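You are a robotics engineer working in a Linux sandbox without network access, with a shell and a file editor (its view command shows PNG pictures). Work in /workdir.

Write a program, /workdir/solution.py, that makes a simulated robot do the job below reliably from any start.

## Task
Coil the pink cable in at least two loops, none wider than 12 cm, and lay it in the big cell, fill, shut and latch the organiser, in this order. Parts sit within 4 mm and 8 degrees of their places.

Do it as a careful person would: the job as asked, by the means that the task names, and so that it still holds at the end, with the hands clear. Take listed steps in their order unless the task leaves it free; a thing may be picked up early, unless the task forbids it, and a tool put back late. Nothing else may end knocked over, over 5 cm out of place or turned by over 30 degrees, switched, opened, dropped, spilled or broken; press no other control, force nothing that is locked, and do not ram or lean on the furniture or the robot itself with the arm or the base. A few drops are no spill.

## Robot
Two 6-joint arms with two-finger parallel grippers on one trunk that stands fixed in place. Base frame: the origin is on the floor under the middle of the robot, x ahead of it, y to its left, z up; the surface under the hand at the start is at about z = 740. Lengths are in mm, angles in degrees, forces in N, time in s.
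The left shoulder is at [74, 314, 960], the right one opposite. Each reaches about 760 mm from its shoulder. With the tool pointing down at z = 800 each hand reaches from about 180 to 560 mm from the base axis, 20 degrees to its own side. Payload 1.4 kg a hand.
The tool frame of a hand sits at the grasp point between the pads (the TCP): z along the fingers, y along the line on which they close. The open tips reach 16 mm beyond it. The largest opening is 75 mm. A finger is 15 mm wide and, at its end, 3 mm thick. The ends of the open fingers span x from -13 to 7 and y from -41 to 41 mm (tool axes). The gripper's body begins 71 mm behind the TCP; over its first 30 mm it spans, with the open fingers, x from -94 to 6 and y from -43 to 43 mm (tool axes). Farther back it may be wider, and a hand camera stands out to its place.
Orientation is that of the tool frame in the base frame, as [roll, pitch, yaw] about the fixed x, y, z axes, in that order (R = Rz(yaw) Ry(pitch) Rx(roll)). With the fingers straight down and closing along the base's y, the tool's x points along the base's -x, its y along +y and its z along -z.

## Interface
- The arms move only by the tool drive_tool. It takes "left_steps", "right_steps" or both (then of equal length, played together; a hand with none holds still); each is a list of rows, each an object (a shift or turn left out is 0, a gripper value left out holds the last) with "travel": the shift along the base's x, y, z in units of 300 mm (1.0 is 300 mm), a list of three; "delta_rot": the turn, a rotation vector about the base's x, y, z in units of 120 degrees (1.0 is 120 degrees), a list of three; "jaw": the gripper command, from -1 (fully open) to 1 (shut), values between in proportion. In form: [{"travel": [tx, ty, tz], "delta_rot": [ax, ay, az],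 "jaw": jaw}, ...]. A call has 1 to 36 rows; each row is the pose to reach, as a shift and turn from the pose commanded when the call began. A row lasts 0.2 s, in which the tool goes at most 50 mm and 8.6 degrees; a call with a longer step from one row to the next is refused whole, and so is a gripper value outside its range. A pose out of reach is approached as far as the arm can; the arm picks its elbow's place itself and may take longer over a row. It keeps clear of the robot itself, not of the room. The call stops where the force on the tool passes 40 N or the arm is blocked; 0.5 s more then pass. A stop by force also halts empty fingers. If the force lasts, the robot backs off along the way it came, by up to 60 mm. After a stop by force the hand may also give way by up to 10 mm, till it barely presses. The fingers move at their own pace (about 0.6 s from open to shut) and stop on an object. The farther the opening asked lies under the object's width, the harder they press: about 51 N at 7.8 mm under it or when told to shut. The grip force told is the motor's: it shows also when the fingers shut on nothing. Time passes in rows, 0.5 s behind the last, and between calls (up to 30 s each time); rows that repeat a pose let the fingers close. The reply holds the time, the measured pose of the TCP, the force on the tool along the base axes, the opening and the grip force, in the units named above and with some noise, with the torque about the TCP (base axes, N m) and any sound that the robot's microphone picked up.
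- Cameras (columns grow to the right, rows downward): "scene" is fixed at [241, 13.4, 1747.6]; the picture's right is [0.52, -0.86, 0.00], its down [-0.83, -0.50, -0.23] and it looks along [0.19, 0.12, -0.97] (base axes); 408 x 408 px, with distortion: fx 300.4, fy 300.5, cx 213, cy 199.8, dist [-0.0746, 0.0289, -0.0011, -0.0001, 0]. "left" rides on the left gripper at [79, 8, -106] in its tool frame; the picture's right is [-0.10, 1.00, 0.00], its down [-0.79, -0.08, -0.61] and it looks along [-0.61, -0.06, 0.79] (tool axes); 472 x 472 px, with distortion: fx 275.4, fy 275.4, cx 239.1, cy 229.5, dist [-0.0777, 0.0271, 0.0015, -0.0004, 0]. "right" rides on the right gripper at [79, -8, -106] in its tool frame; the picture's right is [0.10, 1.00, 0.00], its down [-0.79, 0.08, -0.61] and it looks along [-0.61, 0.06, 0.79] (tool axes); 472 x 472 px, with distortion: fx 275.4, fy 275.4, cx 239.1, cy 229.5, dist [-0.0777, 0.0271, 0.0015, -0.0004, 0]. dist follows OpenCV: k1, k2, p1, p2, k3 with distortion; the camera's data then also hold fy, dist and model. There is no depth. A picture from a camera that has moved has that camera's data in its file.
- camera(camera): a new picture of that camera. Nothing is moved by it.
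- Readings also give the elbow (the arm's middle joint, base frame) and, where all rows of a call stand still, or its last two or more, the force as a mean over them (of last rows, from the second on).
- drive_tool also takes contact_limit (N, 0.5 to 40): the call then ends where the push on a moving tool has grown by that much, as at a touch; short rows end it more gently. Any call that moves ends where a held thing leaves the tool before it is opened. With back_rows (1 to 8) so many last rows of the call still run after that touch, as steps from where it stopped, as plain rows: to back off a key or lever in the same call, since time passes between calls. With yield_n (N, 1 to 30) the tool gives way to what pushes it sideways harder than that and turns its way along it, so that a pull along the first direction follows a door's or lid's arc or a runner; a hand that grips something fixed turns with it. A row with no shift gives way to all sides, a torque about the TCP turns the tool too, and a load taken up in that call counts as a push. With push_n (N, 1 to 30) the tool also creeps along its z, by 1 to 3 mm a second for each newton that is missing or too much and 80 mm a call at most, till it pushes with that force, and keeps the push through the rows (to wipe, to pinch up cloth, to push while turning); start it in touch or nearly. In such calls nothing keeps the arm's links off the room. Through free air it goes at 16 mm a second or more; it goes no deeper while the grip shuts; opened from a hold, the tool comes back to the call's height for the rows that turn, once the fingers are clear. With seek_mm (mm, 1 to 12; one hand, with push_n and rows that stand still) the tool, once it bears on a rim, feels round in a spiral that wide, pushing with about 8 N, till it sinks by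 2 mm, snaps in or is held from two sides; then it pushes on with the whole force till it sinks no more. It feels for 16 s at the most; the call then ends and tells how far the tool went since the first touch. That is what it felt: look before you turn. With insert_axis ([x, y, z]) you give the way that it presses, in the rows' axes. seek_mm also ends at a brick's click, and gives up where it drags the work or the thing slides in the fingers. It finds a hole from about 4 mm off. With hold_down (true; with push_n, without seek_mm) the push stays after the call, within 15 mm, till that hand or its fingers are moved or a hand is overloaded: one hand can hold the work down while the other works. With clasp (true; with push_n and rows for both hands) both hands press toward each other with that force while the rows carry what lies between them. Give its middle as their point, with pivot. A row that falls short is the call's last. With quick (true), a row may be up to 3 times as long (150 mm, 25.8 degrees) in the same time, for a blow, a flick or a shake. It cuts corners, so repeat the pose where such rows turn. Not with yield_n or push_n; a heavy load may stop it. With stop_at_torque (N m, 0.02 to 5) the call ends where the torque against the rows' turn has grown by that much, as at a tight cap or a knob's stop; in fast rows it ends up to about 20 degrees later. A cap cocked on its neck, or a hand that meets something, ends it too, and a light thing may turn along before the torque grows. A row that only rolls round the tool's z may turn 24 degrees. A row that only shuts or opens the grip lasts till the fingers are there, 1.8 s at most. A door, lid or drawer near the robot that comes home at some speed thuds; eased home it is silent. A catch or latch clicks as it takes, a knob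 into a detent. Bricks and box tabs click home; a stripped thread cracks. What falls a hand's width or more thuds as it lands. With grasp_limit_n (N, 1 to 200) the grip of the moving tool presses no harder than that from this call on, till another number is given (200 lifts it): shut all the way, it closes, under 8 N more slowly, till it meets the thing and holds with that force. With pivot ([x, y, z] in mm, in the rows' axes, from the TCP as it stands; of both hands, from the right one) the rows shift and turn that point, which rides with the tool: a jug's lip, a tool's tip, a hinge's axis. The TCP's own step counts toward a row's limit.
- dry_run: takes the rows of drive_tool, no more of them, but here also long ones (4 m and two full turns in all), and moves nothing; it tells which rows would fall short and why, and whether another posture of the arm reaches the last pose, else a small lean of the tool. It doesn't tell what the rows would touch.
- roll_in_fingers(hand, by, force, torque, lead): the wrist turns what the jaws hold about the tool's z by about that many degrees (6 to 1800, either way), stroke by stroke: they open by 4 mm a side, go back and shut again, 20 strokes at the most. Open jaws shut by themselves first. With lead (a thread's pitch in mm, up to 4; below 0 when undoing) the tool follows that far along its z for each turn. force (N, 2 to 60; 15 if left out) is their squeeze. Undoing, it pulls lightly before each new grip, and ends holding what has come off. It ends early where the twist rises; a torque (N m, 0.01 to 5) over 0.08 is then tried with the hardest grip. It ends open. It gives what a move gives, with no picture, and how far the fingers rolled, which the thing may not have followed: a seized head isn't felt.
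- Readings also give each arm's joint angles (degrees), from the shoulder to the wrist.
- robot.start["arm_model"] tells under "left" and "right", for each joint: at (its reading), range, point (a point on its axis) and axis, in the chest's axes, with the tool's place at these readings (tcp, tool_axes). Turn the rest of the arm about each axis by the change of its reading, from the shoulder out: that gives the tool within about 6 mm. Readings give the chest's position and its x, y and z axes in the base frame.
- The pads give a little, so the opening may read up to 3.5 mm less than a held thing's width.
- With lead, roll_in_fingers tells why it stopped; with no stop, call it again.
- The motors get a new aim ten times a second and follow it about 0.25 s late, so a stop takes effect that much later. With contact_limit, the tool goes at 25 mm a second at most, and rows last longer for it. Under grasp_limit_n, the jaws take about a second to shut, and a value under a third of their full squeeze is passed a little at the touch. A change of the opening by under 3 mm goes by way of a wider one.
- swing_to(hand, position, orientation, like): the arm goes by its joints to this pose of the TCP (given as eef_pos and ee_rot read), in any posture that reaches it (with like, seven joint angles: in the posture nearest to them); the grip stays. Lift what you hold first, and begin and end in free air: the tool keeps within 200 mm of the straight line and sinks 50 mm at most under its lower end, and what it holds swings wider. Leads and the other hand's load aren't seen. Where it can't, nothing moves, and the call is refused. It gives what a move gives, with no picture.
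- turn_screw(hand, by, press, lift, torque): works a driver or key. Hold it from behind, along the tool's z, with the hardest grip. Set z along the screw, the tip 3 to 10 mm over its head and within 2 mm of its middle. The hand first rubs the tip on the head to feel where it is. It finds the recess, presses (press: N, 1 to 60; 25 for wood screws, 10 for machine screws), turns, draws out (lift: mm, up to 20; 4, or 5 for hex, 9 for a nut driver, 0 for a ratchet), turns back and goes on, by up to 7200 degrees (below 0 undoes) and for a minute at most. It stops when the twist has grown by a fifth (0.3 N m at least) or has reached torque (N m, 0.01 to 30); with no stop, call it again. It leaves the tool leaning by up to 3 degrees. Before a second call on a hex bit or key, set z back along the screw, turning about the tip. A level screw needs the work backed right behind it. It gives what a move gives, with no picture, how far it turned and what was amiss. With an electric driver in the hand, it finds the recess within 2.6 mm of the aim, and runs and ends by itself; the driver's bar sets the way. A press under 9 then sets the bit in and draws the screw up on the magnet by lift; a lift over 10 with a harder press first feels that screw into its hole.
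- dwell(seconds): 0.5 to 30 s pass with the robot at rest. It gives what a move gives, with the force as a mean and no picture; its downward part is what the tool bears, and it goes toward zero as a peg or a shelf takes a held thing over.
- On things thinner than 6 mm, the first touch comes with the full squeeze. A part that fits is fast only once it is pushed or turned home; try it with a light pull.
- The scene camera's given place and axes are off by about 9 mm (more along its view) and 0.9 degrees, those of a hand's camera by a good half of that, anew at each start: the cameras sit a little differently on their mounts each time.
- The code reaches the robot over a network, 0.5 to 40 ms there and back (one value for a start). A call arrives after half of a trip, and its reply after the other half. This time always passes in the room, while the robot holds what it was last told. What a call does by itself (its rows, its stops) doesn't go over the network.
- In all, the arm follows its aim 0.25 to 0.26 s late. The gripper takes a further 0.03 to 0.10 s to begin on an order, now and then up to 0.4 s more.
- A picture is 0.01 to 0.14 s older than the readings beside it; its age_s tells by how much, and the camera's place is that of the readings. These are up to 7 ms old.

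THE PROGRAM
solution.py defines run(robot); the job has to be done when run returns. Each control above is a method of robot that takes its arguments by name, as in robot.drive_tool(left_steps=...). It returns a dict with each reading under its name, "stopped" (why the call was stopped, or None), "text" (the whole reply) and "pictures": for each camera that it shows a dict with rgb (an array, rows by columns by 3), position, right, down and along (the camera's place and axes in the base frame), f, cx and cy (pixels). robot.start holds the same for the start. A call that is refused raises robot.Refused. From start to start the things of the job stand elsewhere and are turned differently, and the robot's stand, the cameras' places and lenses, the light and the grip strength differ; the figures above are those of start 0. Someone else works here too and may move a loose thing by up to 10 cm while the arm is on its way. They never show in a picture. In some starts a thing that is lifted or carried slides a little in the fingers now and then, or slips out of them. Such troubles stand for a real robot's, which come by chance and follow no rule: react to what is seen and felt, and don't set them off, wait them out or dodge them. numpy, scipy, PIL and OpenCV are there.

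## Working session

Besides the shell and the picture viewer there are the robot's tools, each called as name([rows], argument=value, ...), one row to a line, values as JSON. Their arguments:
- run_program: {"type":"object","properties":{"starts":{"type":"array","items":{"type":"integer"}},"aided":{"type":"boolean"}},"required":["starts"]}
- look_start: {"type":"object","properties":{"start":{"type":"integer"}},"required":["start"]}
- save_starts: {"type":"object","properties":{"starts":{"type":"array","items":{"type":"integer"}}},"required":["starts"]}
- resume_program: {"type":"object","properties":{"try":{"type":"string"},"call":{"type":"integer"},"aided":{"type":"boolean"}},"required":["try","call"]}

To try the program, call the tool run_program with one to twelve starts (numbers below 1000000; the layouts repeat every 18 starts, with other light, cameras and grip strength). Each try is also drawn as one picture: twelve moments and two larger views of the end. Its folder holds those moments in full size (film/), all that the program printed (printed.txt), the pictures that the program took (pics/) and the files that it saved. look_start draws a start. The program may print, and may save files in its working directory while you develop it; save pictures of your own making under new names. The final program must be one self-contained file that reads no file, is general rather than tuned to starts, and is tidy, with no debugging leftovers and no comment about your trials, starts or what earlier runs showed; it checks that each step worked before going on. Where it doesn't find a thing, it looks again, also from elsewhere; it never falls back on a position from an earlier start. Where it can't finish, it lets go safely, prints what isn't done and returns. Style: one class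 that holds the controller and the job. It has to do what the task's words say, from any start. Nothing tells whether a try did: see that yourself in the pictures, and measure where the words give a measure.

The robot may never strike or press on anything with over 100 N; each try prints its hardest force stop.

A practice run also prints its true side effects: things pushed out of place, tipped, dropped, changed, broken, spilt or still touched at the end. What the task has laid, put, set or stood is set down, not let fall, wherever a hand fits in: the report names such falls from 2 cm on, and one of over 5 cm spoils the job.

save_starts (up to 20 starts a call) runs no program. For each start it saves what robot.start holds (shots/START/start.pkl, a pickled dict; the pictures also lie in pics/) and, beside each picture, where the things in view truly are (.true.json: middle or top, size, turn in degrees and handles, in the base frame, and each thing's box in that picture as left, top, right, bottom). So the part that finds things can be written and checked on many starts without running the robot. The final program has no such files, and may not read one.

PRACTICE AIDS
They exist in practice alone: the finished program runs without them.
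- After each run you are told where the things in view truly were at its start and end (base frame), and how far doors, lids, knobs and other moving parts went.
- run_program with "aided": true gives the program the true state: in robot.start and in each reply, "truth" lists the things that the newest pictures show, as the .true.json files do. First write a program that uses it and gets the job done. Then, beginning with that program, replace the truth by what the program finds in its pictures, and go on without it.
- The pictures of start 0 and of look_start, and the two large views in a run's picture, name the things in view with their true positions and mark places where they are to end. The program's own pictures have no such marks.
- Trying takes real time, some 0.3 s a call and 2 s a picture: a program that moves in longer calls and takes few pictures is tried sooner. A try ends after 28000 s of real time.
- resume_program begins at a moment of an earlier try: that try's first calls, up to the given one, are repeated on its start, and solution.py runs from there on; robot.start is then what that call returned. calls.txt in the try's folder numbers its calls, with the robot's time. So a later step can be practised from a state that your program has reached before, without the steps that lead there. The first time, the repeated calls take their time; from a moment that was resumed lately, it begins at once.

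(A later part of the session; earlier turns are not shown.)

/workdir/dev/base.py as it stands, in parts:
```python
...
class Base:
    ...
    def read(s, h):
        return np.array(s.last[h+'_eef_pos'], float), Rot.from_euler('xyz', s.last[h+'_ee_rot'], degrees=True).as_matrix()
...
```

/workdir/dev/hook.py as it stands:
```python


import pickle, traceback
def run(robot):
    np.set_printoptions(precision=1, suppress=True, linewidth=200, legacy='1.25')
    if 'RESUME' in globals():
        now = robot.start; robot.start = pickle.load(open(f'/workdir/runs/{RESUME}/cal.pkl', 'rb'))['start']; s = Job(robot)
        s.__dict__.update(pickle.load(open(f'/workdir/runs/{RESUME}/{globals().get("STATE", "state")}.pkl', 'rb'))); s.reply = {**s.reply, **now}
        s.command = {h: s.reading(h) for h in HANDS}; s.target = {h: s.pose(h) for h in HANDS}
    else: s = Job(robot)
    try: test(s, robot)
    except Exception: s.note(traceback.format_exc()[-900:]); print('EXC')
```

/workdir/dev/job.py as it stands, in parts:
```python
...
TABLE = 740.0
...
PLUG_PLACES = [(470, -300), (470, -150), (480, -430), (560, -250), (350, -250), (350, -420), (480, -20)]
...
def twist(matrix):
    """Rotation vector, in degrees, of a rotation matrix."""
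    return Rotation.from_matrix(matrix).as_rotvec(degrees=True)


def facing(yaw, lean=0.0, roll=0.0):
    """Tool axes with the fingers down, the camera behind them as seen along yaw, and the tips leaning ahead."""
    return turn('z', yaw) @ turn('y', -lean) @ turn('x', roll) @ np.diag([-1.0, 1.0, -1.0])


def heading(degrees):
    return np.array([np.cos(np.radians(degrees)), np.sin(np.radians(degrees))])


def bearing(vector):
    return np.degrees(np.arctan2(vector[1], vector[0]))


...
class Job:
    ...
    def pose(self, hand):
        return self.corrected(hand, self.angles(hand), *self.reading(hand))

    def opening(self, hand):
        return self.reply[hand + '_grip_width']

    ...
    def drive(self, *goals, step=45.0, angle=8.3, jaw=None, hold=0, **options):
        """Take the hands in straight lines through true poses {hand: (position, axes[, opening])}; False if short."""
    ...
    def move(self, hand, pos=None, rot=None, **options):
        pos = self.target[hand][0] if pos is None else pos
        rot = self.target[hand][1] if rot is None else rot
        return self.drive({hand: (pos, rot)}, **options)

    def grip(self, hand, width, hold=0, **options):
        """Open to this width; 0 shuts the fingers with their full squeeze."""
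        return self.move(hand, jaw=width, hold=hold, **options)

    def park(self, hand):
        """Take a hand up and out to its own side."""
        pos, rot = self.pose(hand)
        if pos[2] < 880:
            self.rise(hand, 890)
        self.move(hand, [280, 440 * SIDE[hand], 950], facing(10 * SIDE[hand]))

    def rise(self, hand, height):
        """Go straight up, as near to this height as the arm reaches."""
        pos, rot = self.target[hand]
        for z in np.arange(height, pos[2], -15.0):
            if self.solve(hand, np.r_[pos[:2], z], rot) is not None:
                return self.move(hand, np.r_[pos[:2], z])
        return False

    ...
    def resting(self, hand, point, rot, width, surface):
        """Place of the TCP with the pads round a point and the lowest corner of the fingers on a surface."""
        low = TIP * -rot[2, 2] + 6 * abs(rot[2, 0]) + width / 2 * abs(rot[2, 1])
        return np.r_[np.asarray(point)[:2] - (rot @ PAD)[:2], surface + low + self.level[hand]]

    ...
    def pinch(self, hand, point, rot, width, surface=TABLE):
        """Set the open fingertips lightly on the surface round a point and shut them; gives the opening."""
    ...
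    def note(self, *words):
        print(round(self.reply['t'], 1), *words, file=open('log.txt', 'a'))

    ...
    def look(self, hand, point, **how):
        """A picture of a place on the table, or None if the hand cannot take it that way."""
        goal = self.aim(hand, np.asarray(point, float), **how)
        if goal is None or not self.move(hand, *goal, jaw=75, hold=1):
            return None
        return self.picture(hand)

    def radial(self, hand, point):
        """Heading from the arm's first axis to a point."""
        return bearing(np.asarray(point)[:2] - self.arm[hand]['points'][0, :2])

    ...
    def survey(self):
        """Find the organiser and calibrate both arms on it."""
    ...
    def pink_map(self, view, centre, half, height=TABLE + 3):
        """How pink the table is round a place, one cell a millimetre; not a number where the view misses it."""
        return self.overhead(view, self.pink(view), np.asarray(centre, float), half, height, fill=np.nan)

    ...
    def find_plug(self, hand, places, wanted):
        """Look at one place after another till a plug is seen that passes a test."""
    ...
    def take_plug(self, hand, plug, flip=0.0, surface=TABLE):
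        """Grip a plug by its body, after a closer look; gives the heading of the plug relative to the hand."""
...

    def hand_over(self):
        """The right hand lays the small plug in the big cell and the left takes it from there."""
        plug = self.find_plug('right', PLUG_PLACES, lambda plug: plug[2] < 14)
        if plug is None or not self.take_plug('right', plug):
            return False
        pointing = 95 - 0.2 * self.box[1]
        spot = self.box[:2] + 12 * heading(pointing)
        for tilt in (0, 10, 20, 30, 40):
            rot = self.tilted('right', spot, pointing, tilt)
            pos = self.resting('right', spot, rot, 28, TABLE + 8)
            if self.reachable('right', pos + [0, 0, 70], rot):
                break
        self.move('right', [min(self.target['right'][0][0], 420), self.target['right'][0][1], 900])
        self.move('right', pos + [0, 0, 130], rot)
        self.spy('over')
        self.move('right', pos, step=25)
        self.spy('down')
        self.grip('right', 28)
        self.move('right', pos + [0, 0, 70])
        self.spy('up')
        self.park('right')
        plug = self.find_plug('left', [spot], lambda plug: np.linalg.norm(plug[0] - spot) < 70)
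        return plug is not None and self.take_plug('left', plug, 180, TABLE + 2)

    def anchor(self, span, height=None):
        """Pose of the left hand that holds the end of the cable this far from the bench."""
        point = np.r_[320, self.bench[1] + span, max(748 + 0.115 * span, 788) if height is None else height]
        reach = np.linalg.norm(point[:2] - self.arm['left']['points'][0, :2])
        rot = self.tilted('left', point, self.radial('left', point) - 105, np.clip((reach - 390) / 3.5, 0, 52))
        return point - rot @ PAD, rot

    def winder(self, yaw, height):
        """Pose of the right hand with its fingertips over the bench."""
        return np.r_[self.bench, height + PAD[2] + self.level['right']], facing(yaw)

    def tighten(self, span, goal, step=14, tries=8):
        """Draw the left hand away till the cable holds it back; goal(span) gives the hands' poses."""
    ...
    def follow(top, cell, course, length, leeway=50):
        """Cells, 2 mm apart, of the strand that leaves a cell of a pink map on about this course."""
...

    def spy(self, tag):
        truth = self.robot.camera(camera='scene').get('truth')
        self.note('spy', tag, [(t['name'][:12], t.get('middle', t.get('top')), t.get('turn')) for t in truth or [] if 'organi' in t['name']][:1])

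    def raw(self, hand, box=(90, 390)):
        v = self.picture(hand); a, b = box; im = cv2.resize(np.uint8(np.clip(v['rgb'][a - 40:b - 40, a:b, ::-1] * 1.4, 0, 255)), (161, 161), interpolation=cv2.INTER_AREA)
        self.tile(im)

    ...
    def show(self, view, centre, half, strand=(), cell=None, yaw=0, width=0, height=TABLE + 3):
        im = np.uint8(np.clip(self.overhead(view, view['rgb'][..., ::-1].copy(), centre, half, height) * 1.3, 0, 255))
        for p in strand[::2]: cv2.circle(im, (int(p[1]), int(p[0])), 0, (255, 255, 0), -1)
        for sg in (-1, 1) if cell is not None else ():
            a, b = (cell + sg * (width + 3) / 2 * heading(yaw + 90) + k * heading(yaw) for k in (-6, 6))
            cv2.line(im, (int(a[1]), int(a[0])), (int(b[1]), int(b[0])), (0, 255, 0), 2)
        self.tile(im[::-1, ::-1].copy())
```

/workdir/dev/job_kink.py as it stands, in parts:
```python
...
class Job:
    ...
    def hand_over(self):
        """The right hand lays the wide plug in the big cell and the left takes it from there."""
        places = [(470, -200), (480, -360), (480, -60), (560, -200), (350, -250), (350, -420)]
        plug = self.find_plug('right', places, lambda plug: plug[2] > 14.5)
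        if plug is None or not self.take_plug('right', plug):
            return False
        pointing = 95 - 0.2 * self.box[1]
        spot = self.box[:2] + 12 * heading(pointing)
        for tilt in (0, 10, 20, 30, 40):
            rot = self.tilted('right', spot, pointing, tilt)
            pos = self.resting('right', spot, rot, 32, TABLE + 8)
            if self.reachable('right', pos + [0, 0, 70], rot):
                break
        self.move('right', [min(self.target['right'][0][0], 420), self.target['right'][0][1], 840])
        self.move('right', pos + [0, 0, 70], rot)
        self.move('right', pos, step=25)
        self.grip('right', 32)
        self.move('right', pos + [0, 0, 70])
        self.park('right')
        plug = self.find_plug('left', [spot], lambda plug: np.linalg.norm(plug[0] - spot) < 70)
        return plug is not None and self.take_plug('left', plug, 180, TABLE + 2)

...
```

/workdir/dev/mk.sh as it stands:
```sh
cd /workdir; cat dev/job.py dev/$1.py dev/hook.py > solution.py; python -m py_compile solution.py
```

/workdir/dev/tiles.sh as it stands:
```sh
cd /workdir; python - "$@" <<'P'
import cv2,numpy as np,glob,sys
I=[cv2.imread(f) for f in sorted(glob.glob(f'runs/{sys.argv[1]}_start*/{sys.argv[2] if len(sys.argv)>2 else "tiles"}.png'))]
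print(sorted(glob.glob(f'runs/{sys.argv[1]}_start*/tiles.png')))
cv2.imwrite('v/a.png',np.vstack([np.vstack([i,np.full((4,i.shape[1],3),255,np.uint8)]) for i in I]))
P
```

```bash
cd /workdir && python - <<'P'
src = open('dev/job.py').read()
src = src.replace("t.get('middle', t.get('top')), t.get('turn')) for t in truth or [] if 'organi' in t['name']][:1])", "t.get('centre'), t.get('yaw')) for t in truth or [] if 'guest cable org' in t['name']][:1])")
new = '''    def kink(self, span, angle, back):
        """Turn the right hand against the taut cable, which leaves a corner in it, and lay it down slack."""
        def goal(span):
            return {'left': self.anchor(span, 800), 'right': self.winder(-90, 790)}
        self.drive(goal(span))
        span = self.tighten(span, goal)
        if span is None:
            return None
        length = self.span()
        self.drive({'left': self.anchor(span - 8, 800), 'right': self.winder(angle - 90, 790)}, angle=14, quick=True)
        self.note('turned', round(self.span()), self.reply['left_ft_force'], self.opening('right'))
        self.drive({'left': self.anchor(length - 28), 'right': self.winder(angle - 90 - back, TABLE + 5)})
        self.grip('right', self.opening('right') + 16)
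        self.move('right', self.target['right'][0] + [0, 0, 45])
        return length

    def corner(self):
        """The stretch of cable that runs from the left hand's side up to the first corner, as points 2 mm apart."""
        view = self.look('right', self.bench + [15, 80], yaw=-90, height=920)
        centre, half = self.bench + [10, 50], 110
        top = self.pink_map(view, centre, half)
        rows = np.flatnonzero(np.nan_to_num(top[:, -8]) > 0.5)
        cells = self.follow(top, (rows[0] + 1, 2 * half - 7), -90, 260) if len(rows) else np.zeros((0, 2))
        courses = np.unwrap(np.arctan2(*np.diff(cells, axis=0).T[::-1]))
        bent = np.flatnonzero(np.abs(courses[8:] - courses[:-8]) > np.radians(50))
        cells = cells[:bent[0] + 8] if len(bent) else cells
        self.show(view, centre, half, cells)
        return cells + centre - half

    def hover(self, point, yaw):
        """Bring the shut right fingers down on the table at a point; gives the height that just clears it."""
        pos = self.resting('right', point, facing(yaw), 0, TABLE)
        self.move('right', pos + [0, 0, 40], facing(yaw), jaw=0)
        self.move('right', pos + [0, 0, 9], step=20)
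        lag = np.clip(self.pose('right')[0] - self.target['right'][0], -8, 8)
        for deeper in (4, 8, 12):
            self.move('right', pos - lag - [0, 0, deeper], step=5, hold=1)
            above = self.pose('right')[0][2] - pos[2]
            if above + deeper > 2.0:
                break
        self.note('hover', above, deeper, lag)
        return self.pose('right')[0][2] + 0.5

    def wind(self, strand, width, grow):
        """Wind the cable round the spread right fingers, half a turn at a time, while the left pays it out."""
        def first():
            return self.radial('right', self.bench) - 115

        def goal(span, yaw, jaw, shift=(0, 0)):
            return {'left': self.anchor(span), 'right': (np.r_[self.bench + shift, floor], facing(yaw), jaw)}
        entry = strand[max(len(strand) - 28, 0)] + [13, 0]
        floor = self.hover(entry, first())
        seat = strand[-4] + [7, 0]
        self.move('right', np.r_[seat, floor], step=15)
        self.raw('right')
        span, home = self.span(), self.bench
        shift = -(width / 2) * heading(first() + 90)
        span -= shift[1]
        self.drive(goal(span, first(), 0, -shift))
        self.drive(goal(span, first(), width), hold=2)
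        self.raw('right')
        start, gain = None, 50
        for stroke in range(26):
            before, low = span, first()
            self.drive(goal(span, low, width), hold=2)
            feed = np.pi * (width / 2 + 13) * 0.72 if stroke < 3 else gain + 12
            feed = min(feed, span - 105)
            self.drive(*[goal(span - feed * share, low + 192 * share, width) for share in np.linspace(0, 1, 9)[1:]],
                       quick=True, angle=25)
            asked = self.tighten(span - feed, lambda span: goal(span, low + 192, width), step=12)
            self.raw('right')
            if asked is None:
                return False
            span = self.span() - 5
            gain = before - span
            self.note('stroke', stroke, round(span), 'gain', round(gain), 'w', round(width), self.pose('right')[0] - self.target['right'][0])
            self.drive(goal(span, low + 192, width), goal(span, low + 192, 0), hold=2)
            if self.opening('right') > 1.5: self.note('   opening', self.opening('right'))
            if span < 125:
                return True
            self.bench = np.array([home[0], np.interp(span, (120, 380), (-340, home[1]))])
            self.drive(goal(span, low + 192, 0), goal(span, first(), 0), quick=True, angle=25)
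            width = min(width + grow * max(gain, 0) + (4 if stroke > 3 and gain < 28 else 0), 62)
        return False

'''
i = src.index("    def spy(self, tag):")
open('dev/job.py', 'w').write(src[:i] + new + src[i:])
P
cat > dev/t_f2.py <<'P'

def test(s, robot):
    import os
    angle, back, w, grow, second = [(178, 45, 36, .035, 0), (150, 30, 36, .035, 0), (178, 45, 28, .045, 0), (160, 45, 38, .035, 45), (178, 45, 44, .025, 0), (178, 45, 36, .035, 42)][int(os.getcwd().split('start')[-1]) // 18 % 6]
    views = s.survey()
    pickle.dump(dict(views=views, error=s.error, box=s.box, start={k: v for k, v in robot.start.items() if k != 'pictures'}), open('cal.pkl', 'wb'))
    s.note('variant', angle, back, w, grow, second); s.spy('start')
    for k in range(2):
        if s.hand_over(): break
        s.park('left'); s.park('right')
    else: return s.note('no hand over')
    s.spy('taken')
    s.bench = np.array([295., -445])
    s.move('left', s.target['left'][0] * [1, 1, 0] + [0, 0, 880])
    s.move('left', *s.anchor(s.box[1] + 445 + 130, 900))
    s.spy('left')
    for k in range(2):
        plug = s.find_plug('right', [(470, -150)] + PLUG_PLACES, lambda plug: plug[2] > 14)
        if plug and s.take_plug('right', plug): break
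    else: return s.note('no wide')
    s.spy('wide')
    s.drive({'left': s.anchor(700, 920), 'right': s.winder(-90, 920)})
    s.drive({'left': s.anchor(880, 920), 'right': s.winder(-90, 920)})
    s.spy('high')
    length = s.kink(885, angle, back)
    s.spy('kinked')
    strand = s.corner()
    if second:
        k = len(strand) - second // 2
        s.pinch('right', strand[k], facing(bearing(strand[k + 4] - strand[k - 4])), 22)
        s.note('held', s.opening('right'))
        s.kink(length - second - 40, 165, 45)
        strand = s.corner()
    pickle.dump(dict(error=s.error, box=s.box, level=s.level, bench=s.bench), open('state.pkl', 'wb')); s.note('HOOK')
    s.note('wound', s.wind(strand, w, grow))
    s.spy('wound')
    s.rise('right', 800); s.grip('left', 25); s.rise('left', 850); s.park('left')
    s.show(s.look('right', s.bench + [0, 30], yaw=-10, height=920), s.bench + [0, 20], 110)
P
sh dev/mk.sh t_f2
```

```text
(no output)
```

run_program(starts=[13,20,41,67,79,103], aided=true)

```text
start 13: the program ran to its end; ended at 113 s after 104 calls; force stops 0; side effects: guest lead c is still touched; picture: runs/041_start13/film.png
truly, at the start (base frame, mm): pink cable middle [277.0, -136.0, 742.0]; big cell top [363.0, 90.0, 742.0], turned -100.0 degrees; guest cable organiser middle [366.0, 123.0, 753.0], turned -100.0 degrees; strapped white cable middle [410.0, 183.0, 752.0], turned -100.0 degrees; strapped white cable middle [439.0, 411.0, 750.0], turned 117.0 degrees; small pink plug middle [364.0, -117.0, 743.0], turned -127.0 degrees; wide pink plug middle [401.0, -70.0, 744.0], turned -127.0 degrees; organiser lid middle [497.0, 101.0, 751.0], turned to 188.4 degrees (shut 0.0, open 200.0)
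truly, at the end (base frame, mm): pink cable middle [315.0, 13.0, 775.0]; big cell top [368.0, 84.0, 742.0], turned -100.0 degrees; guest cable organiser middle [372.0, 117.0, 753.0], turned -100.0 degrees; strapped white cable middle [416.0, 178.0, 752.0], turned -100.0 degrees; strapped white cable middle [439.0, 411.0, 750.0], turned 117.0 degrees; small pink plug middle [330.0, 223.0, 902.0], turned -31.0 degrees; wide pink plug middle [396.0, -31.0, 744.0], turned -106.0 degrees; organiser lid middle [502.0, 95.0, 751.0], turned to 188.4 degrees (shut 0.0, open 200.0); leaflet middle [719.0, 193.0, 873.0], turned -75.0 degrees
truly, parts that move: organiser lid turns from 0 (shut) to 200 (open) degrees: 188.4 at the start, 188.4 to 188.4 on the way, 188.4 at the end; right organiser latch turns from 0 (shut) to 110 (open) degrees: 88 at the start, 88 to 88 on the way, 88 at the end; left organiser latch turns from 0 (shut) to 110 (open) degrees: 88 at the start, 88 to 88 on the way, 88 at the end

start 20: the program ran to its end; ended at 103 s after 92 calls; force stops 0; side effects: guest lead c is still touched; picture: runs/041_start20/film.png
truly, at the start (base frame, mm): pink cable middle [352.0, -336.0, 742.0]; big cell top [382.0, 11.0, 742.0], turned -81.0 degrees; guest cable organiser middle [375.0, 43.0, 753.0], turned -81.0 degrees; strapped white cable middle [397.0, 115.0, 752.0], turned -81.0 degrees; strapped white cable middle [335.0, 274.0, 750.0], turned -89.0 degrees; wide pink plug middle [490.0, -249.0, 744.0], turned -68.0 degrees; organiser lid middle [505.0, 65.0, 751.0], turned to 188.4 degrees (shut 0.0, open 200.0); small pink plug middle [512.0, -305.0, 743.0], turned -68.0 degrees
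truly, at the end (base frame, mm): pink cable middle [313.0, 15.0, 771.0]; big cell top [394.0, 12.0, 742.0], turned -80.0 degrees; guest cable organiser middle [387.0, 45.0, 753.0], turned -80.0 degrees; strapped white cable middle [408.0, 116.0, 752.0], turned -80.0 degrees; strapped white cable middle [335.0, 274.0, 750.0], turned -89.0 degrees; small pink plug middle [316.0, 437.0, 849.0], turned 14.0 degrees; wide pink plug middle [292.0, -381.0, 744.0], turned -125.0 degrees; organiser lid middle [517.0, 67.0, 751.0], turned to 188.4 degrees (shut 0.0, open 200.0)
truly, parts that move: organiser lid turns from 0 (shut) to 200 (open) degrees: 188.4 at the start, 188.4 to 188.4 on the way, 188.4 at the end; left organiser latch turns from 0 (shut) to 110 (open) degrees: 88 at the start, 88 to 88 on the way, 88 at the end; right organiser latch turns from 0 (shut) to 110 (open) degrees: 88 at the start, 88 to 88 on the way, 88 at the end
EXC

start 41: the program ran to its end; ended at 107 s after 93 calls; force stops 0; side effects: guest lead c is still touched; picture: runs/041_start41/film.png
truly, at the start (base frame, mm): pink cable middle [343.0, -236.0, 742.0]; big cell top [258.0, -6.0, 742.0], turned -67.0 degrees; guest cable organiser middle [243.0, 24.0, 753.0], turned -67.0 degrees; strapped white cable middle [248.0, 99.0, 752.0], turned -67.0 degrees; strapped white cable middle [244.0, 220.0, 750.0], turned -149.0 degrees; small pink plug middle [509.0, -220.0, 743.0], turned -103.0 degrees; wide pink plug middle [523.0, -162.0, 744.0], turned -103.0 degrees; organiser lid middle [365.0, 75.0, 751.0], turned to 188.4 degrees (shut 0.0, open 200.0); left organiser latch middle [411.0, 155.0, 743.0], turned to 88.0 degrees (shut 0.0, open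 110.0)
truly, at the end (base frame, mm): pink cable middle [324.0, 30.0, 773.0]; big cell top [261.0, -6.0, 742.0], turned -67.0 degrees; guest cable organiser middle [247.0, 24.0, 753.0], turned -67.0 degrees; strapped white cable middle [250.0, 98.0, 752.0], turned -67.0 degrees; strapped white cable middle [244.0, 220.0, 750.0], turned -149.0 degrees; small pink plug middle [305.0, 440.0, 852.0], turned 14.0 degrees; wide pink plug middle [330.0, -366.0, 744.0], turned -111.0 degrees; organiser lid middle [368.0, 76.0, 751.0], turned to 188.4 degrees (shut 0.0, open 200.0); right organiser latch middle [457.0, 53.0, 743.0], turned to 88.0 degrees (shut 0.0, open 110.0)
truly, parts that move: organiser lid turns from 0 (shut) to 200 (open) degrees: 188.4 at the start, 188.4 to 188.4 on the way, 188.4 at the end; left organiser latch turns from 0 (shut) to 110 (open) degrees: 88 at the start, 88 to 88 on the way, 88 at the end; right organiser latch turns from 0 (shut) to 110 (open) degrees: 88 at the start, 88 to 88 on the way, 88 at the end
EXC

start 67: the program ran to its end; ended at 151 s after 133 calls; force stops 0; side effects: none; picture: runs/041_start67/film.png
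truly, at the start (base frame, mm): pink cable middle [277.0, -136.0, 742.0]; big cell top [362.0, 90.0, 742.0], turned -100.0 degrees; guest cable organiser middle [366.0, 123.0, 753.0], turned -100.0 degrees; strapped white cable middle [410.0, 183.0, 752.0], turned -100.0 degrees; strapped white cable middle [439.0, 412.0, 750.0], turned 117.0 degrees; small pink plug middle [364.0, -117.0, 743.0], turned -127.0 degrees; wide pink plug middle [401.0, -70.0, 744.0], turned -127.0 degrees; organiser lid middle [497.0, 101.0, 751.0], turned to 188.4 degrees (shut 0.0, open 200.0)
truly, at the end (base frame, mm): pink cable middle [326.0, -92.0, 755.0]; big cell top [368.0, 83.0, 742.0], turned -99.0 degrees; guest cable organiser middle [372.0, 117.0, 753.0], turned -99.0 degrees; strapped white cable middle [415.0, 178.0, 752.0], turned -99.0 degrees; strapped white cable middle [439.0, 412.0, 750.0], turned 117.0 degrees; wide pink plug middle [385.0, -432.0, 746.0], turned 0.0 degrees; small pink plug middle [325.0, 310.0, 746.0], turned -35.0 degrees
truly, parts that move: organiser lid turns from 0 (shut) to 200 (open) degrees: 188.4 at the start, 188.4 to 188.4 on the way, 188.4 at the end; left organiser latch turns from 0 (shut) to 110 (open) degrees: 88 at the start, 88 to 88 on the way, 88 at the end; right organiser latch turns from 0 (shut) to 110 (open) degrees: 88 at the start, 88 to 88 on the way, 88 at the end

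start 79: the program ran to its end; ended at 107 s after 94 calls; force stops 0; side effects: guest lead c is still touched; picture: runs/041_start79/film.png
truly, at the start (base frame, mm): pink cable middle [304.0, -326.0, 742.0]; big cell top [289.0, 10.0, 742.0], turned -118.0 degrees; guest cable organiser middle [303.0, 40.0, 753.0], turned -118.0 degrees; strapped white cable middle [364.0, 83.0, 752.0], turned -118.0 degrees; strapped white cable middle [271.0, 245.0, 750.0], turned -178.0 degrees; organiser lid middle [420.0, -22.0, 751.0], turned to 188.4 degrees (shut 0.0, open 200.0); wide pink plug middle [431.0, -223.0, 744.0], turned -62.0 degrees; small pink plug middle [459.0, -276.0, 743.0], turned -62.0 degrees; leaflet middle [670.0, 129.0, 873.0], turned -79.0 degrees
truly, at the end (base frame, mm): pink cable middle [307.0, 38.0, 775.0]; big cell top [302.0, 10.0, 742.0], turned -118.0 degrees; guest cable organiser middle [316.0, 40.0, 753.0], turned -118.0 degrees; strapped white cable middle [377.0, 84.0, 752.0], turned -118.0 degrees; strapped white cable middle [271.0, 245.0, 750.0], turned -178.0 degrees; small pink plug middle [281.0, 445.0, 851.0], turned 15.0 degrees; wide pink plug middle [330.0, -339.0, 744.0], turned -128.0 degrees; organiser lid middle [433.0, -22.0, 751.0], turned to 188.4 degrees (shut 0.0, open 200.0); left organiser latch middle [524.0, -7.0, 743.0], turned to 88.0 degrees (shut 0.0, open 110.0)
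truly, parts that move: organiser lid turns from 0 (shut) to 200 (open) degrees: 188.4 at the start, 188.4 to 188.4 on the way, 188.4 at the end; right organiser latch turns from 0 (shut) to 110 (open) degrees: 88 at the start, 88 to 88 on the way, 88 at the end; left organiser latch turns from 0 (shut) to 110 (open) degrees: 88 at the start, 88 to 88 on the way, 88 at the end
EXC

start 103: the program ran to its end; ended at 45 s after 39 calls; force stops 0; side effects: guest lead c is still touched; picture: runs/041_start103/film.png
truly, at the start (base frame, mm): pink cable middle [277.0, -136.0, 742.0]; big cell top [363.0, 90.0, 742.0], turned -100.0 degrees; guest cable organiser middle [366.0, 123.0, 753.0], turned -100.0 degrees; strapped white cable middle [410.0, 183.0, 752.0], turned -100.0 degrees; strapped white cable middle [439.0, 411.0, 750.0], turned 117.0 degrees; small pink plug middle [364.0, -117.0, 743.0], turned -127.0 degrees; wide pink plug middle [401.0, -70.0, 744.0], turned -127.0 degrees; organiser lid middle [497.0, 101.0, 751.0], turned to 188.4 degrees (shut 0.0, open 200.0)
truly, at the end (base frame, mm): pink cable middle [275.0, -133.0, 769.0]; big cell top [363.0, 90.0, 742.0], turned -100.0 degrees; guest cable organiser middle [366.0, 123.0, 753.0], turned -100.0 degrees; strapped white cable middle [410.0, 183.0, 752.0], turned -100.0 degrees; small pink plug middle [357.0, -122.0, 883.0], turned -125.0 degrees; wide pink plug middle [401.0, -70.0, 744.0], turned -127.0 degrees; right organiser latch middle [560.0, 33.0, 743.0], turned to 88.0 degrees (shut 0.0, open 110.0); organiser lid middle [497.0, 101.0, 751.0], turned to 188.4 degrees (shut 0.0, open 200.0); left organiser latch middle [578.0, 143.0, 743.0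], turned to 88.0 degrees (shut 0.0, open 110.0)
truly, parts that move: organiser lid turns from 0 (shut) to 200 (open) degrees: 188.4 at the start, 188.4 to 188.4 on the way, 188.4 at the end; right organiser latch turns from 0 (shut) to 110 (open) degrees: 88 at the start, 88 to 88 on the way, 88 at the end; left organiser latch turns from 0 (shut) to 110 (open) degrees: 88 at the start, 88 to 88 on the way, 88 at the end
EXC
```

```bash
cd /workdir; for d in runs/041_*; do echo $d; grep -v -e '^[0-9.]* plug' -e pinch -e '  taut' $d/log.txt | cut -c1-110 | awk '/stroke/{printf "%s/%s ", $4, $6; next} /spy/{printf "%s%s%s%s ", $3,$6,$7,$9; next} {print}'; done; sh dev/tiles.sh 041
```

```text
runs/041_start103
34.4 box [384.2 138.2  -0. ] [(30, 485), (26, 376), (27, 369), (28, 454), (31, 370), (27, 321), (36, 294), (20
34.4 variant 178 45 36 0.035 42
start',[366.0,753.0], 43.3 held 9.8
45.4 aceback (most recent call last):
  File "solution.py", line 791, in run
    try: test(s, robot)
         ~~~~^^^^^^^^^^
  File "solution.py", line 751, in test
    if s.hand_over(): break
       ~~~~~~~~~~~^^
  File "solution.py", line 583, in hand_over
    self.move('right', pos + [0, 0, 130], rot)
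    ~~~~~~~~~^^^^^^^^^^^^^^^^^^^^^^^^^^^^^^^^^
  File "solution.py", line 225, in move
    return self.drive({hand: (pos, rot)}, **options)
           ~~~~~~~~~~^^^^^^^^^^^^^^^^^^^^^^^^^^^^^^^
  File "solution.py", line 196, in drive
    paths = {hand: self.path(hand, last[hand], np.array(aim[0], float), aim[1], step, angle)
                   ~~~~~~~~~^^^^^^^^^^^^^^^^^^^^^^^^^^^^^^^^^^^^^^^^^^^^^^^^^^^^^^^^^^^^^^^^
  File "solution.py", line 180, in path
    raise self.Failed(f'the {hand} hand cannot reach {np.round(pos)}')
<run_path>.Job.Failed: the right hand cannot reach [386. 146. 895.]

runs/041_start13
37.6 box [355.9  87.8  -9.8] [(31, 483), (28, 391), (29, 438), (29, 468), (29, 363), (27, 279), (33, 323), (23
37.6 variant 178 45 36 0.035 0
start',[366.0,753.0], 54.4 held 9.9
over',[366.0,753.0], down',[366.0,753.0], up',[366.0,753.0], 80.2 held 9.9
taken',[372.0,753.0], left',[372.0,753.0], 113.4 no wide
runs/041_start20
40.5 box [376.5   9.1   9. ] [(34, 503), (35, 411), (31, 436), (29, 498), (30, 404), (36, 271), (35, 381), (32
40.5 variant 150 30 36 0.035 0
start',[375.0,753.0], 49.8 held 9.7
over',[375.0,753.0], down',[375.0,753.0], up',[375.0,753.0], 72.3 held 9.8
taken',[387.0,753.0], left',[387.0,753.0], 84.6 held 14.2
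wide',[387.0,753.0], high',[387.0,753.0], 96.5 turned 871 [-0.2, -4.7, 0.1] 14.2
kinked',[387.0,753.0], 103.4 HOOK
103.4  777, in test
    s.note('wound', s.wind(strand, w, grow))
                    ~~~~~~^^^^^^^^^^^^^^^^^
  File "solution.py", line 689, in wind
    floor = self.hover(entry, first())
  File "solution.py", line 670, in hover
    self.move('right', pos + [0, 0, 40], facing(yaw), jaw=0)
    ~~~~~~~~~^^^^^^^^^^^^^^^^^^^^^^^^^^^^^^^^^^^^^^^^^^^^^^^
  File "solution.py", line 225, in move
    return self.drive({hand: (pos, rot)}, **options)
           ~~~~~~~~~~^^^^^^^^^^^^^^^^^^^^^^^^^^^^^^^
  File "solution.py", line 196, in drive
    paths = {hand: self.path(hand, last[hand], np.array(aim[0], float), aim[1], step, angle)
                   ~~~~~~~~~^^^^^^^^^^^^^^^^^^^^^^^^^^^^^^^^^^^^^^^^^^^^^^^^^^^^^^^^^^^^^^^^
  File "solution.py", line 180, in path
    raise self.Failed(f'the {hand} hand cannot reach {np.round(pos)}')
<run_path>.Job.Failed: the right hand cannot reach [ 324. -340.  794.]

runs/041_start41
40.5 box [250.6 -14.   20.7] [(27, 491), (20, 239), (22, 360), (22, 488), (33, 499), (28, 291), (32, 347), (31
40.5 variant 178 45 28 0.045 0
start',[243.0,753.0], 50.4 held 9.9
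over',[243.0,753.0], down',[243.0,753.0], up',[243.0,753.0], 74.9 held 10.0
taken',[247.0,753.0], left',[247.0,753.0], 87.5 held 14.3
wide',[247.0,753.0], high',[247.0,753.0], 99.3 turned 866 [-0.3, -6.2, -0.6] 14.3
kinked',[247.0,753.0], 107.3 HOOK
107.3  777, in test
    s.note('wound', s.wind(strand, w, grow))
                    ~~~~~~^^^^^^^^^^^^^^^^^
  File "solution.py", line 689, in wind
    floor = self.hover(entry, first())
  File "solution.py", line 670, in hover
    self.move('right', pos + [0, 0, 40], facing(yaw), jaw=0)
    ~~~~~~~~~^^^^^^^^^^^^^^^^^^^^^^^^^^^^^^^^^^^^^^^^^^^^^^^
  File "solution.py", line 225, in move
    return self.drive({hand: (pos, rot)}, **options)
           ~~~~~~~~~~^^^^^^^^^^^^^^^^^^^^^^^^^^^^^^^
  File "solution.py", line 196, in drive
    paths = {hand: self.path(hand, last[hand], np.array(aim[0], float), aim[1], step, angle)
                   ~~~~~~~~~^^^^^^^^^^^^^^^^^^^^^^^^^^^^^^^^^^^^^^^^^^^^^^^^^^^^^^^^^^^^^^^^
  File "solution.py", line 180, in path
    raise self.Failed(f'the {hand} hand cannot reach {np.round(pos)}')
<run_path>.Job.Failed: the right hand cannot reach [ 341. -324.  794.]

runs/041_start67
34.4 box [355.1  91.4  -9.4] [(32, 500), (29, 403), (28, 444), (30, 495), (29, 414), (31, 353), (34, 382), (24
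34.4 variant 160 45 38 0.035 45
start',[366.0,753.0], 50.9 held 9.9
over',[366.0,753.0], down',[366.0,753.0], up',[366.0,753.0], 76.6 held 10.1
taken',[372.0,753.0], left',[372.0,753.0], 88.8 held 14.3
wide',[372.0,753.0], high',[372.0,753.0], 99.4 turned 866 [-0.5, -4.3, 0.3] 14.5
kinked',[372.0,753.0], 112.3 held 0.9
118.1 turned 814 [1.6, -2.5, -0.3] 0.7
125.4 HOOK
127.4 short: 20 ["right hand out of reach, approached as far as the arm can: row 7 (row 7: the arm would meet 
128.5 short: 3 ["right hand out of reach, approached as far as the arm can: row 3 (row 3: the arm would meet t
129.2 short: 16 ["right hand out of reach, approached as far as the arm can: row 1 (row 1: the arm would meet 
129.2 hover 11.958953875627572 4 [0. 0. 0.]
142.2   slack 771 [-2, 2, 1, 1, 0, 1, 1, 1]
142.2 wound False
wound',[372.0,753.0], runs/041_start79
41.4 box [304.2  -3.6 -30.6] [(29, 478), (20, 409), (30, 382), (30, 417), (16, 307), (29, 446), (30, 457), (36
41.4 variant 178 45 44 0.025 0
start',[303.0,753.0], 51.5 held 9.9
over',[303.0,753.0], down',[303.0,753.0], up',[303.0,753.0], 75.2 held 9.9
taken',[316.0,753.0], left',[316.0,753.0], 87.2 held 14.4
wide',[316.0,753.0], high',[316.0,753.0], 99.7 turned 870 [1.4, -4.4, -0.2] 14.4
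kinked',[316.0,753.0], 107.4 HOOK
107.4  777, in test
    s.note('wound', s.wind(strand, w, grow))
                    ~~~~~~^^^^^^^^^^^^^^^^^
  File "solution.py", line 689, in wind
    floor = self.hover(entry, first())
  File "solution.py", line 670, in hover
    self.move('right', pos + [0, 0, 40], facing(yaw), jaw=0)
    ~~~~~~~~~^^^^^^^^^^^^^^^^^^^^^^^^^^^^^^^^^^^^^^^^^^^^^^^
  File "solution.py", line 225, in move
    return self.drive({hand: (pos, rot)}, **options)
           ~~~~~~~~~~^^^^^^^^^^^^^^^^^^^^^^^^^^^^^^^
  File "solution.py", line 196, in drive
    paths = {hand: self.path(hand, last[hand], np.array(aim[0], float), aim[1], step, angle)
                   ~~~~~~~~~^^^^^^^^^^^^^^^^^^^^^^^^^^^^^^^^^^^^^^^^^^^^^^^^^^^^^^^^^^^^^^^^
  File "solution.py", line 180, in path
    raise self.Failed(f'the {hand} hand cannot reach {np.round(pos)}')
<run_path>.Job.Failed: the right hand cannot reach [ 348. -313.  793.]

['runs/041_start20/tiles.png', 'runs/041_start41/tiles.png', 'runs/041_start67/tiles.png', 'runs/041_start79/tiles.png']
```

View /workdir/v/a.png

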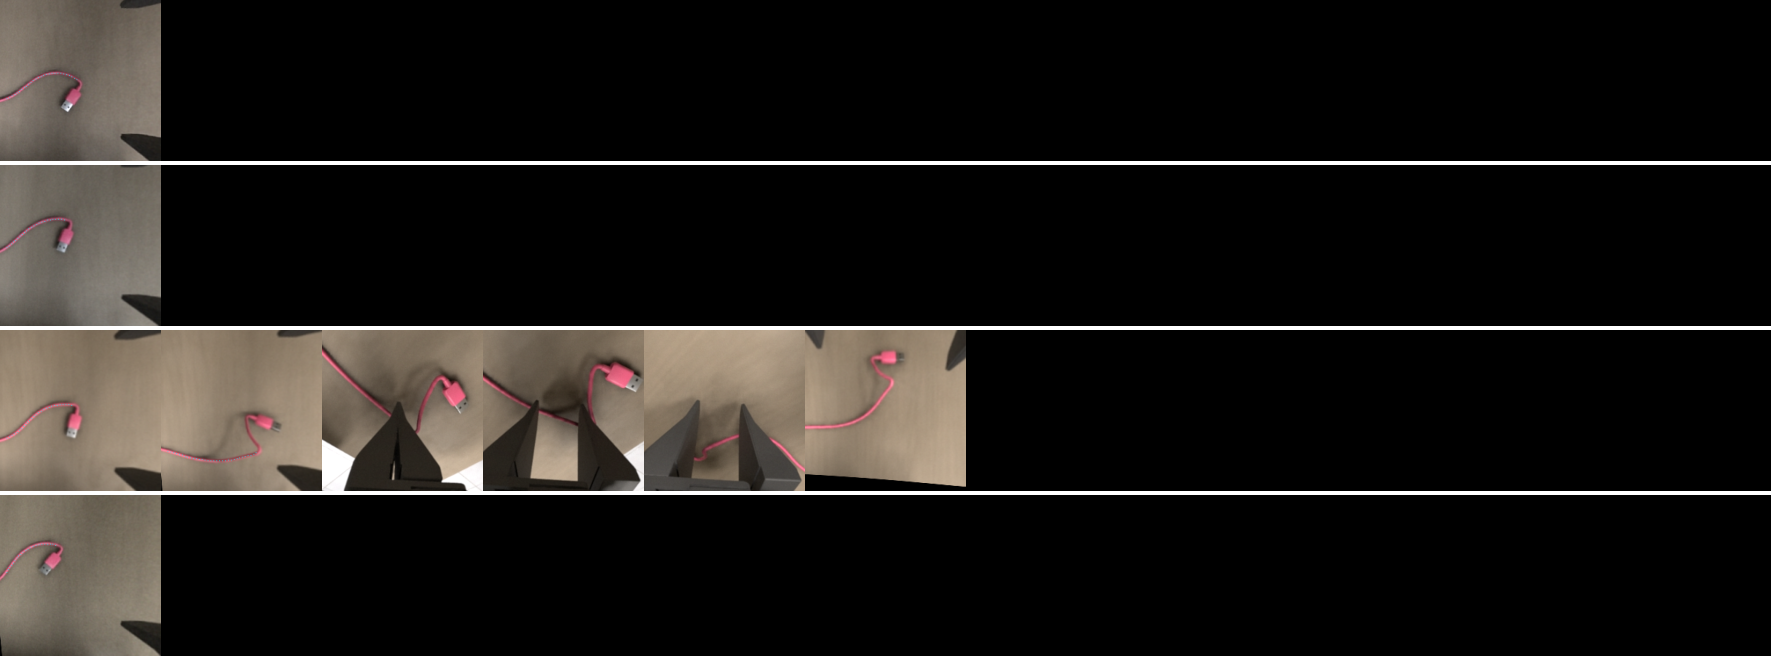

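```bash
cd /workdir
cat > dev/lg.sh <<'E'
cd /workdir; for d in runs/$1_*; do echo "== $d"; grep -v -e '^[0-9.]* plug' -e pinch -e '  taut' -e ' spy' -e ' held' -e ' box' -e '^ ' $d/log.txt | cut -c1-${2:-130} | awk '/stroke/{printf "%s/%s ", $4, $6; next} {print}'; done
E
python - <<'P'
src = open('dev/job.py').read()
a = src.index("    def corner(self):"); b = src.index("    def hover(self")
src = src[:a] + '''    def corner(self):
        """The cable up to the sharpest bend near its end, as points 2 mm apart, and the sense of the hook there."""
        view = self.look('right', self.bench + [15, 80], yaw=-90, height=920)
        centre, half = self.bench + [10, 70], 110
        top = self.pink_map(view, centre, half)
        column = np.flatnonzero((np.nan_to_num(top) > 0.5).any(0))[-1] - 4
        rows = np.flatnonzero(np.nan_to_num(top[:, column]) > 0.5)
        cells = self.follow(top, (rows[0] + 1, column), -90, 300)
        courses = np.degrees(np.unwrap(np.arctan2(*np.diff(cells, axis=0).T[::-1])))
        bent = np.flatnonzero(np.abs(courses + 90) > 70)
        cells = cells[:bent[0] + 1] if len(bent) else cells
        offsets = np.argwhere(np.nan_to_num(top) > 0.5) - cells[-1]
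        offsets = offsets[np.linalg.norm(offsets, axis=1) < 40]
        along = heading(bearing(cells[-1] - cells[-12]) + 90)
        self.show(view, centre, half, cells)
        return cells + centre - half, int(np.sign(offsets.mean(0) @ along))

''' + src[b:]
a = src.index("    def wind(self"); b = src.index("    def spy(self")
src = src[:a] + '''    def wind(self, strand, sense, width, grow):
        """Wind the cable round the spread right fingers, half a turn at a time, while the left pays it out."""
        def limit():
            return self.radial('right', self.bench) - 115

        def goal(span, yaw, jaw, shift=(0, 0)):
            return {'left': self.anchor(span), 'right': (np.r_[self.bench + shift, floor], facing(yaw), jaw)}

        def inside(k, gap):
            return strand[k] + gap * heading(bearing(strand[k] - strand[k - 6]) + 90 * sense)
        floor = self.hover(inside(-20, 11), -90)
        self.drive(*[{'right': (np.r_[inside(k, 7), floor], facing(-90))} for k in (-12, -5)], step=15)
        self.raw('right')
        home, yaw = self.bench, limit() if sense > 0 else 5
        shift = -(width / 2) * heading(124 if sense > 0 else 95)
        span = self.span() - shift[1] - 6
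        self.drive(goal(span + shift[1], -90, 0, shift))
        self.drive(goal(span, yaw, 0, shift), quick=True, angle=25)
        self.drive(goal(span, yaw, width), hold=2)
        self.raw('right')
        gain = 50
        for stroke in range(26):
            before, last = span, limit() + 192 * (sense > 0)
            self.drive(goal(span, yaw, width), hold=2)
            feed = np.radians(abs(last - yaw)) * (width / 2 + 13) * 0.72 if stroke < 3 else gain + 12
            feed = min(feed, span - 105)
            self.drive(*[goal(span - feed * share, yaw + (last - yaw) * share, width)
                         for share in np.linspace(0, 1, 9)[1:]], quick=True, angle=25)
            asked = self.tighten(span - feed, lambda span: goal(span, last, width), step=12)
            self.raw('right')
            if asked is None:
                return False
            span = self.span() - 5
            gain = before - span
            self.note('stroke', stroke, round(span), 'gain', round(gain), 'w', round(width), self.pose('right')[0] - self.target['right'][0])
            self.drive(goal(span, last, width), goal(span, last, 0), hold=2)
            if self.opening('right') > 1.5: self.note('   opening', self.opening('right'))
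            if span < 125:
                return True
            self.bench = np.array([home[0], np.interp(span, (120, 380), (-340, home[1]))])
            yaw = limit() + 192 * (sense < 0)
            self.drive(goal(span, last + 3 * sense * (sense < 0) + (limit() - last + 3) * (sense < 0), 0), goal(span, yaw, 0), quick=True, angle=25)
            width = min(width + grow * max(gain, 0) + (4 if stroke > 3 and gain < 28 else 0), 62)
        return False

''' + src[b:]
src = src.replace("self.drive(goal(span, last + 3 * sense * (sense < 0) + (limit() - last + 3) * (sense < 0), 0), goal(span, yaw, 0), quick=True, angle=25)", "self.drive(goal(span, (last + yaw) / 2, 0), goal(span, yaw, 0), quick=True, angle=25)")
src = src.replace("    def hand_over(self):", "    def hand_over(self, wide):").replace("lambda plug: plug[2] < 14)", "lambda plug: (plug[2] > 14) == wide)")
src = src.replace("""        self.move('right', pos + [0, 0, 130], rot)
        self.spy('over')
        self.move('right', pos, step=25)
        self.spy('down')
""", """        self.move('right', pos + [0, 0, 70], rot)
        self.move('right', pos, step=25)
""").replace("        self.spy('up')\n", "")
open('dev/job.py', 'w').write(src)
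P
cat > dev/t_f2.py <<'P'

def test(s, robot):
    import os
    wide, angle, w, grow, second = [(False, 175, 36, .035, 0), (True, 175, 36, .035, 0), (False, 175, 28, .045, 0), (True, 170, 38, .035, 42), (False, 175, 44, .025, 0), (True, 175, 28, .045, 0)][int(os.getcwd().split('start')[-1]) // 18 % 6]
    views = s.survey()
    pickle.dump(dict(views=views, error=s.error, box=s.box, start={k: v for k, v in robot.start.items() if k != 'pictures'}), open('cal.pkl', 'wb'))
    s.note('variant', wide, angle, w, grow, second)
    for k in range(2):
        if s.hand_over(wide): break
        s.park('left'); s.park('right')
    else: return s.note('no hand over')
    s.bench = np.array([295., -445])
    s.move('left', s.target['left'][0] * [1, 1, 0] + [0, 0, 880])
    s.move('left', *s.anchor(s.box[1] + 445 + 130, 900))
    for k in range(2):
        plug = s.find_plug('right', [(470, -150)] + PLUG_PLACES, lambda plug: True)
        if plug and s.take_plug('right', plug): break
    else: return s.note('no second')
    s.drive({'left': s.anchor(700, 920), 'right': s.winder(-90, 920)})
    s.drive({'left': s.anchor(880, 920), 'right': s.winder(-90, 920)})
    length = s.kink(885, angle, 45)
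    strand, sense = s.corner()
    if second:
        k = len(strand) - second // 2
        s.pinch('right', strand[k], facing(np.clip(bearing(strand[k + 4] - strand[k - 4]), -115, -60)), 22)
        s.kink(length - second - 40, 165, 45)
        strand, sense = s.corner()
    pickle.dump(dict(error=s.error, box=s.box, level=s.level, bench=s.bench), open('state.pkl', 'wb')); s.note('HOOK', sense)
    s.note('wound', s.wind(strand, sense, w, grow))
    s.rise('right', 800); s.grip('left', 25); s.rise('left', 850); s.park('left')
    s.show(s.look('right', s.bench + [0, 30], yaw=-10, height=920), s.bench + [0, 20], 110)
P
sh dev/mk.sh t_f2; grep short runs/041_start67/log.txt | head -1 | cut -c1-300; cat dev/off.py
```

```text
127.4 short: 20 ["right hand out of reach, approached as far as the arm can: row 7 (row 7: the arm would meet the robot's body; short by 18.0 mm and 7.0 degrees)", "right joints allow a turn about the tool's z of: [0.0, -240.0]"]
import pickle, sys, numpy as np, cv2, json, glob
sys.path.insert(0,'/workdir/dev')
from job import *
np.set_printoptions(precision=1, suppress=True, linewidth=200, legacy='1.25')
class R: pass
def load(run, name='cal.pkl'):
    d=pickle.load(open(f'/workdir/runs/{run}/{name}','rb')); r=R(); r.start=d['start']; s=Job(r); s.error=d['error']; s.box=d['box']
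    s.note=lambda *w: print(*w)
    return s,d
def overlay(s,v,k=2):
    im=cv2.resize(np.uint8(np.clip(v['rgb'][...,::-1]*1.3,0,255)),None,fx=k,fy=k,interpolation=cv2.INTER_CUBIC)
    for a,b in LINES:
        for p in s.project(v,s.placed(np.linspace(a,b,14))): cv2.circle(im,tuple(np.int32((p+.5)*k*16-8)),20,(0,0,255),-1,cv2.LINE_AA,4)
    return im
def sheet(ims,cols,path):
    ims=list(ims)
    while len(ims)%cols: ims.append(np.zeros_like(ims[0]))
    cv2.imwrite(path,np.vstack([np.hstack(ims[r:r+cols]) for r in range(0,len(ims),cols)]))
def startview(st,h):
    shot=st['pictures'][h]; rgb=np.asarray(shot['rgb'],np.float32)
    return dict(hand=h,rgb=rgb,dist=np.array(shot['dist'],float),focal=np.array([shot['f'],shot['fy']]),middle=np.array([shot['cx'],shot['cy']]),pos=np.array(shot['position'],float),rot=np.array([shot['right'],shot['down'],shot['along']],float).T,angles=np.array(st[h+'_joint angles'])[JOINTS],bright=np.log(cv2.GaussianBlur(0.6 * rgb[..., 2] + 0.4 * rgb[..., 1], (0, 0), 0.7) + 25))
def shot(k):
    st=pickle.load(open(f'/workdir/shots/{k}/start.pkl','rb')); r=R(); r.start=st; T={}
    for f in glob.glob(f'/workdir/shots/{k}/pics/*.true.json'):
        for t in json.load(open(f))['things']: T[t['name']]=t
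    return Job(r),st,T
```

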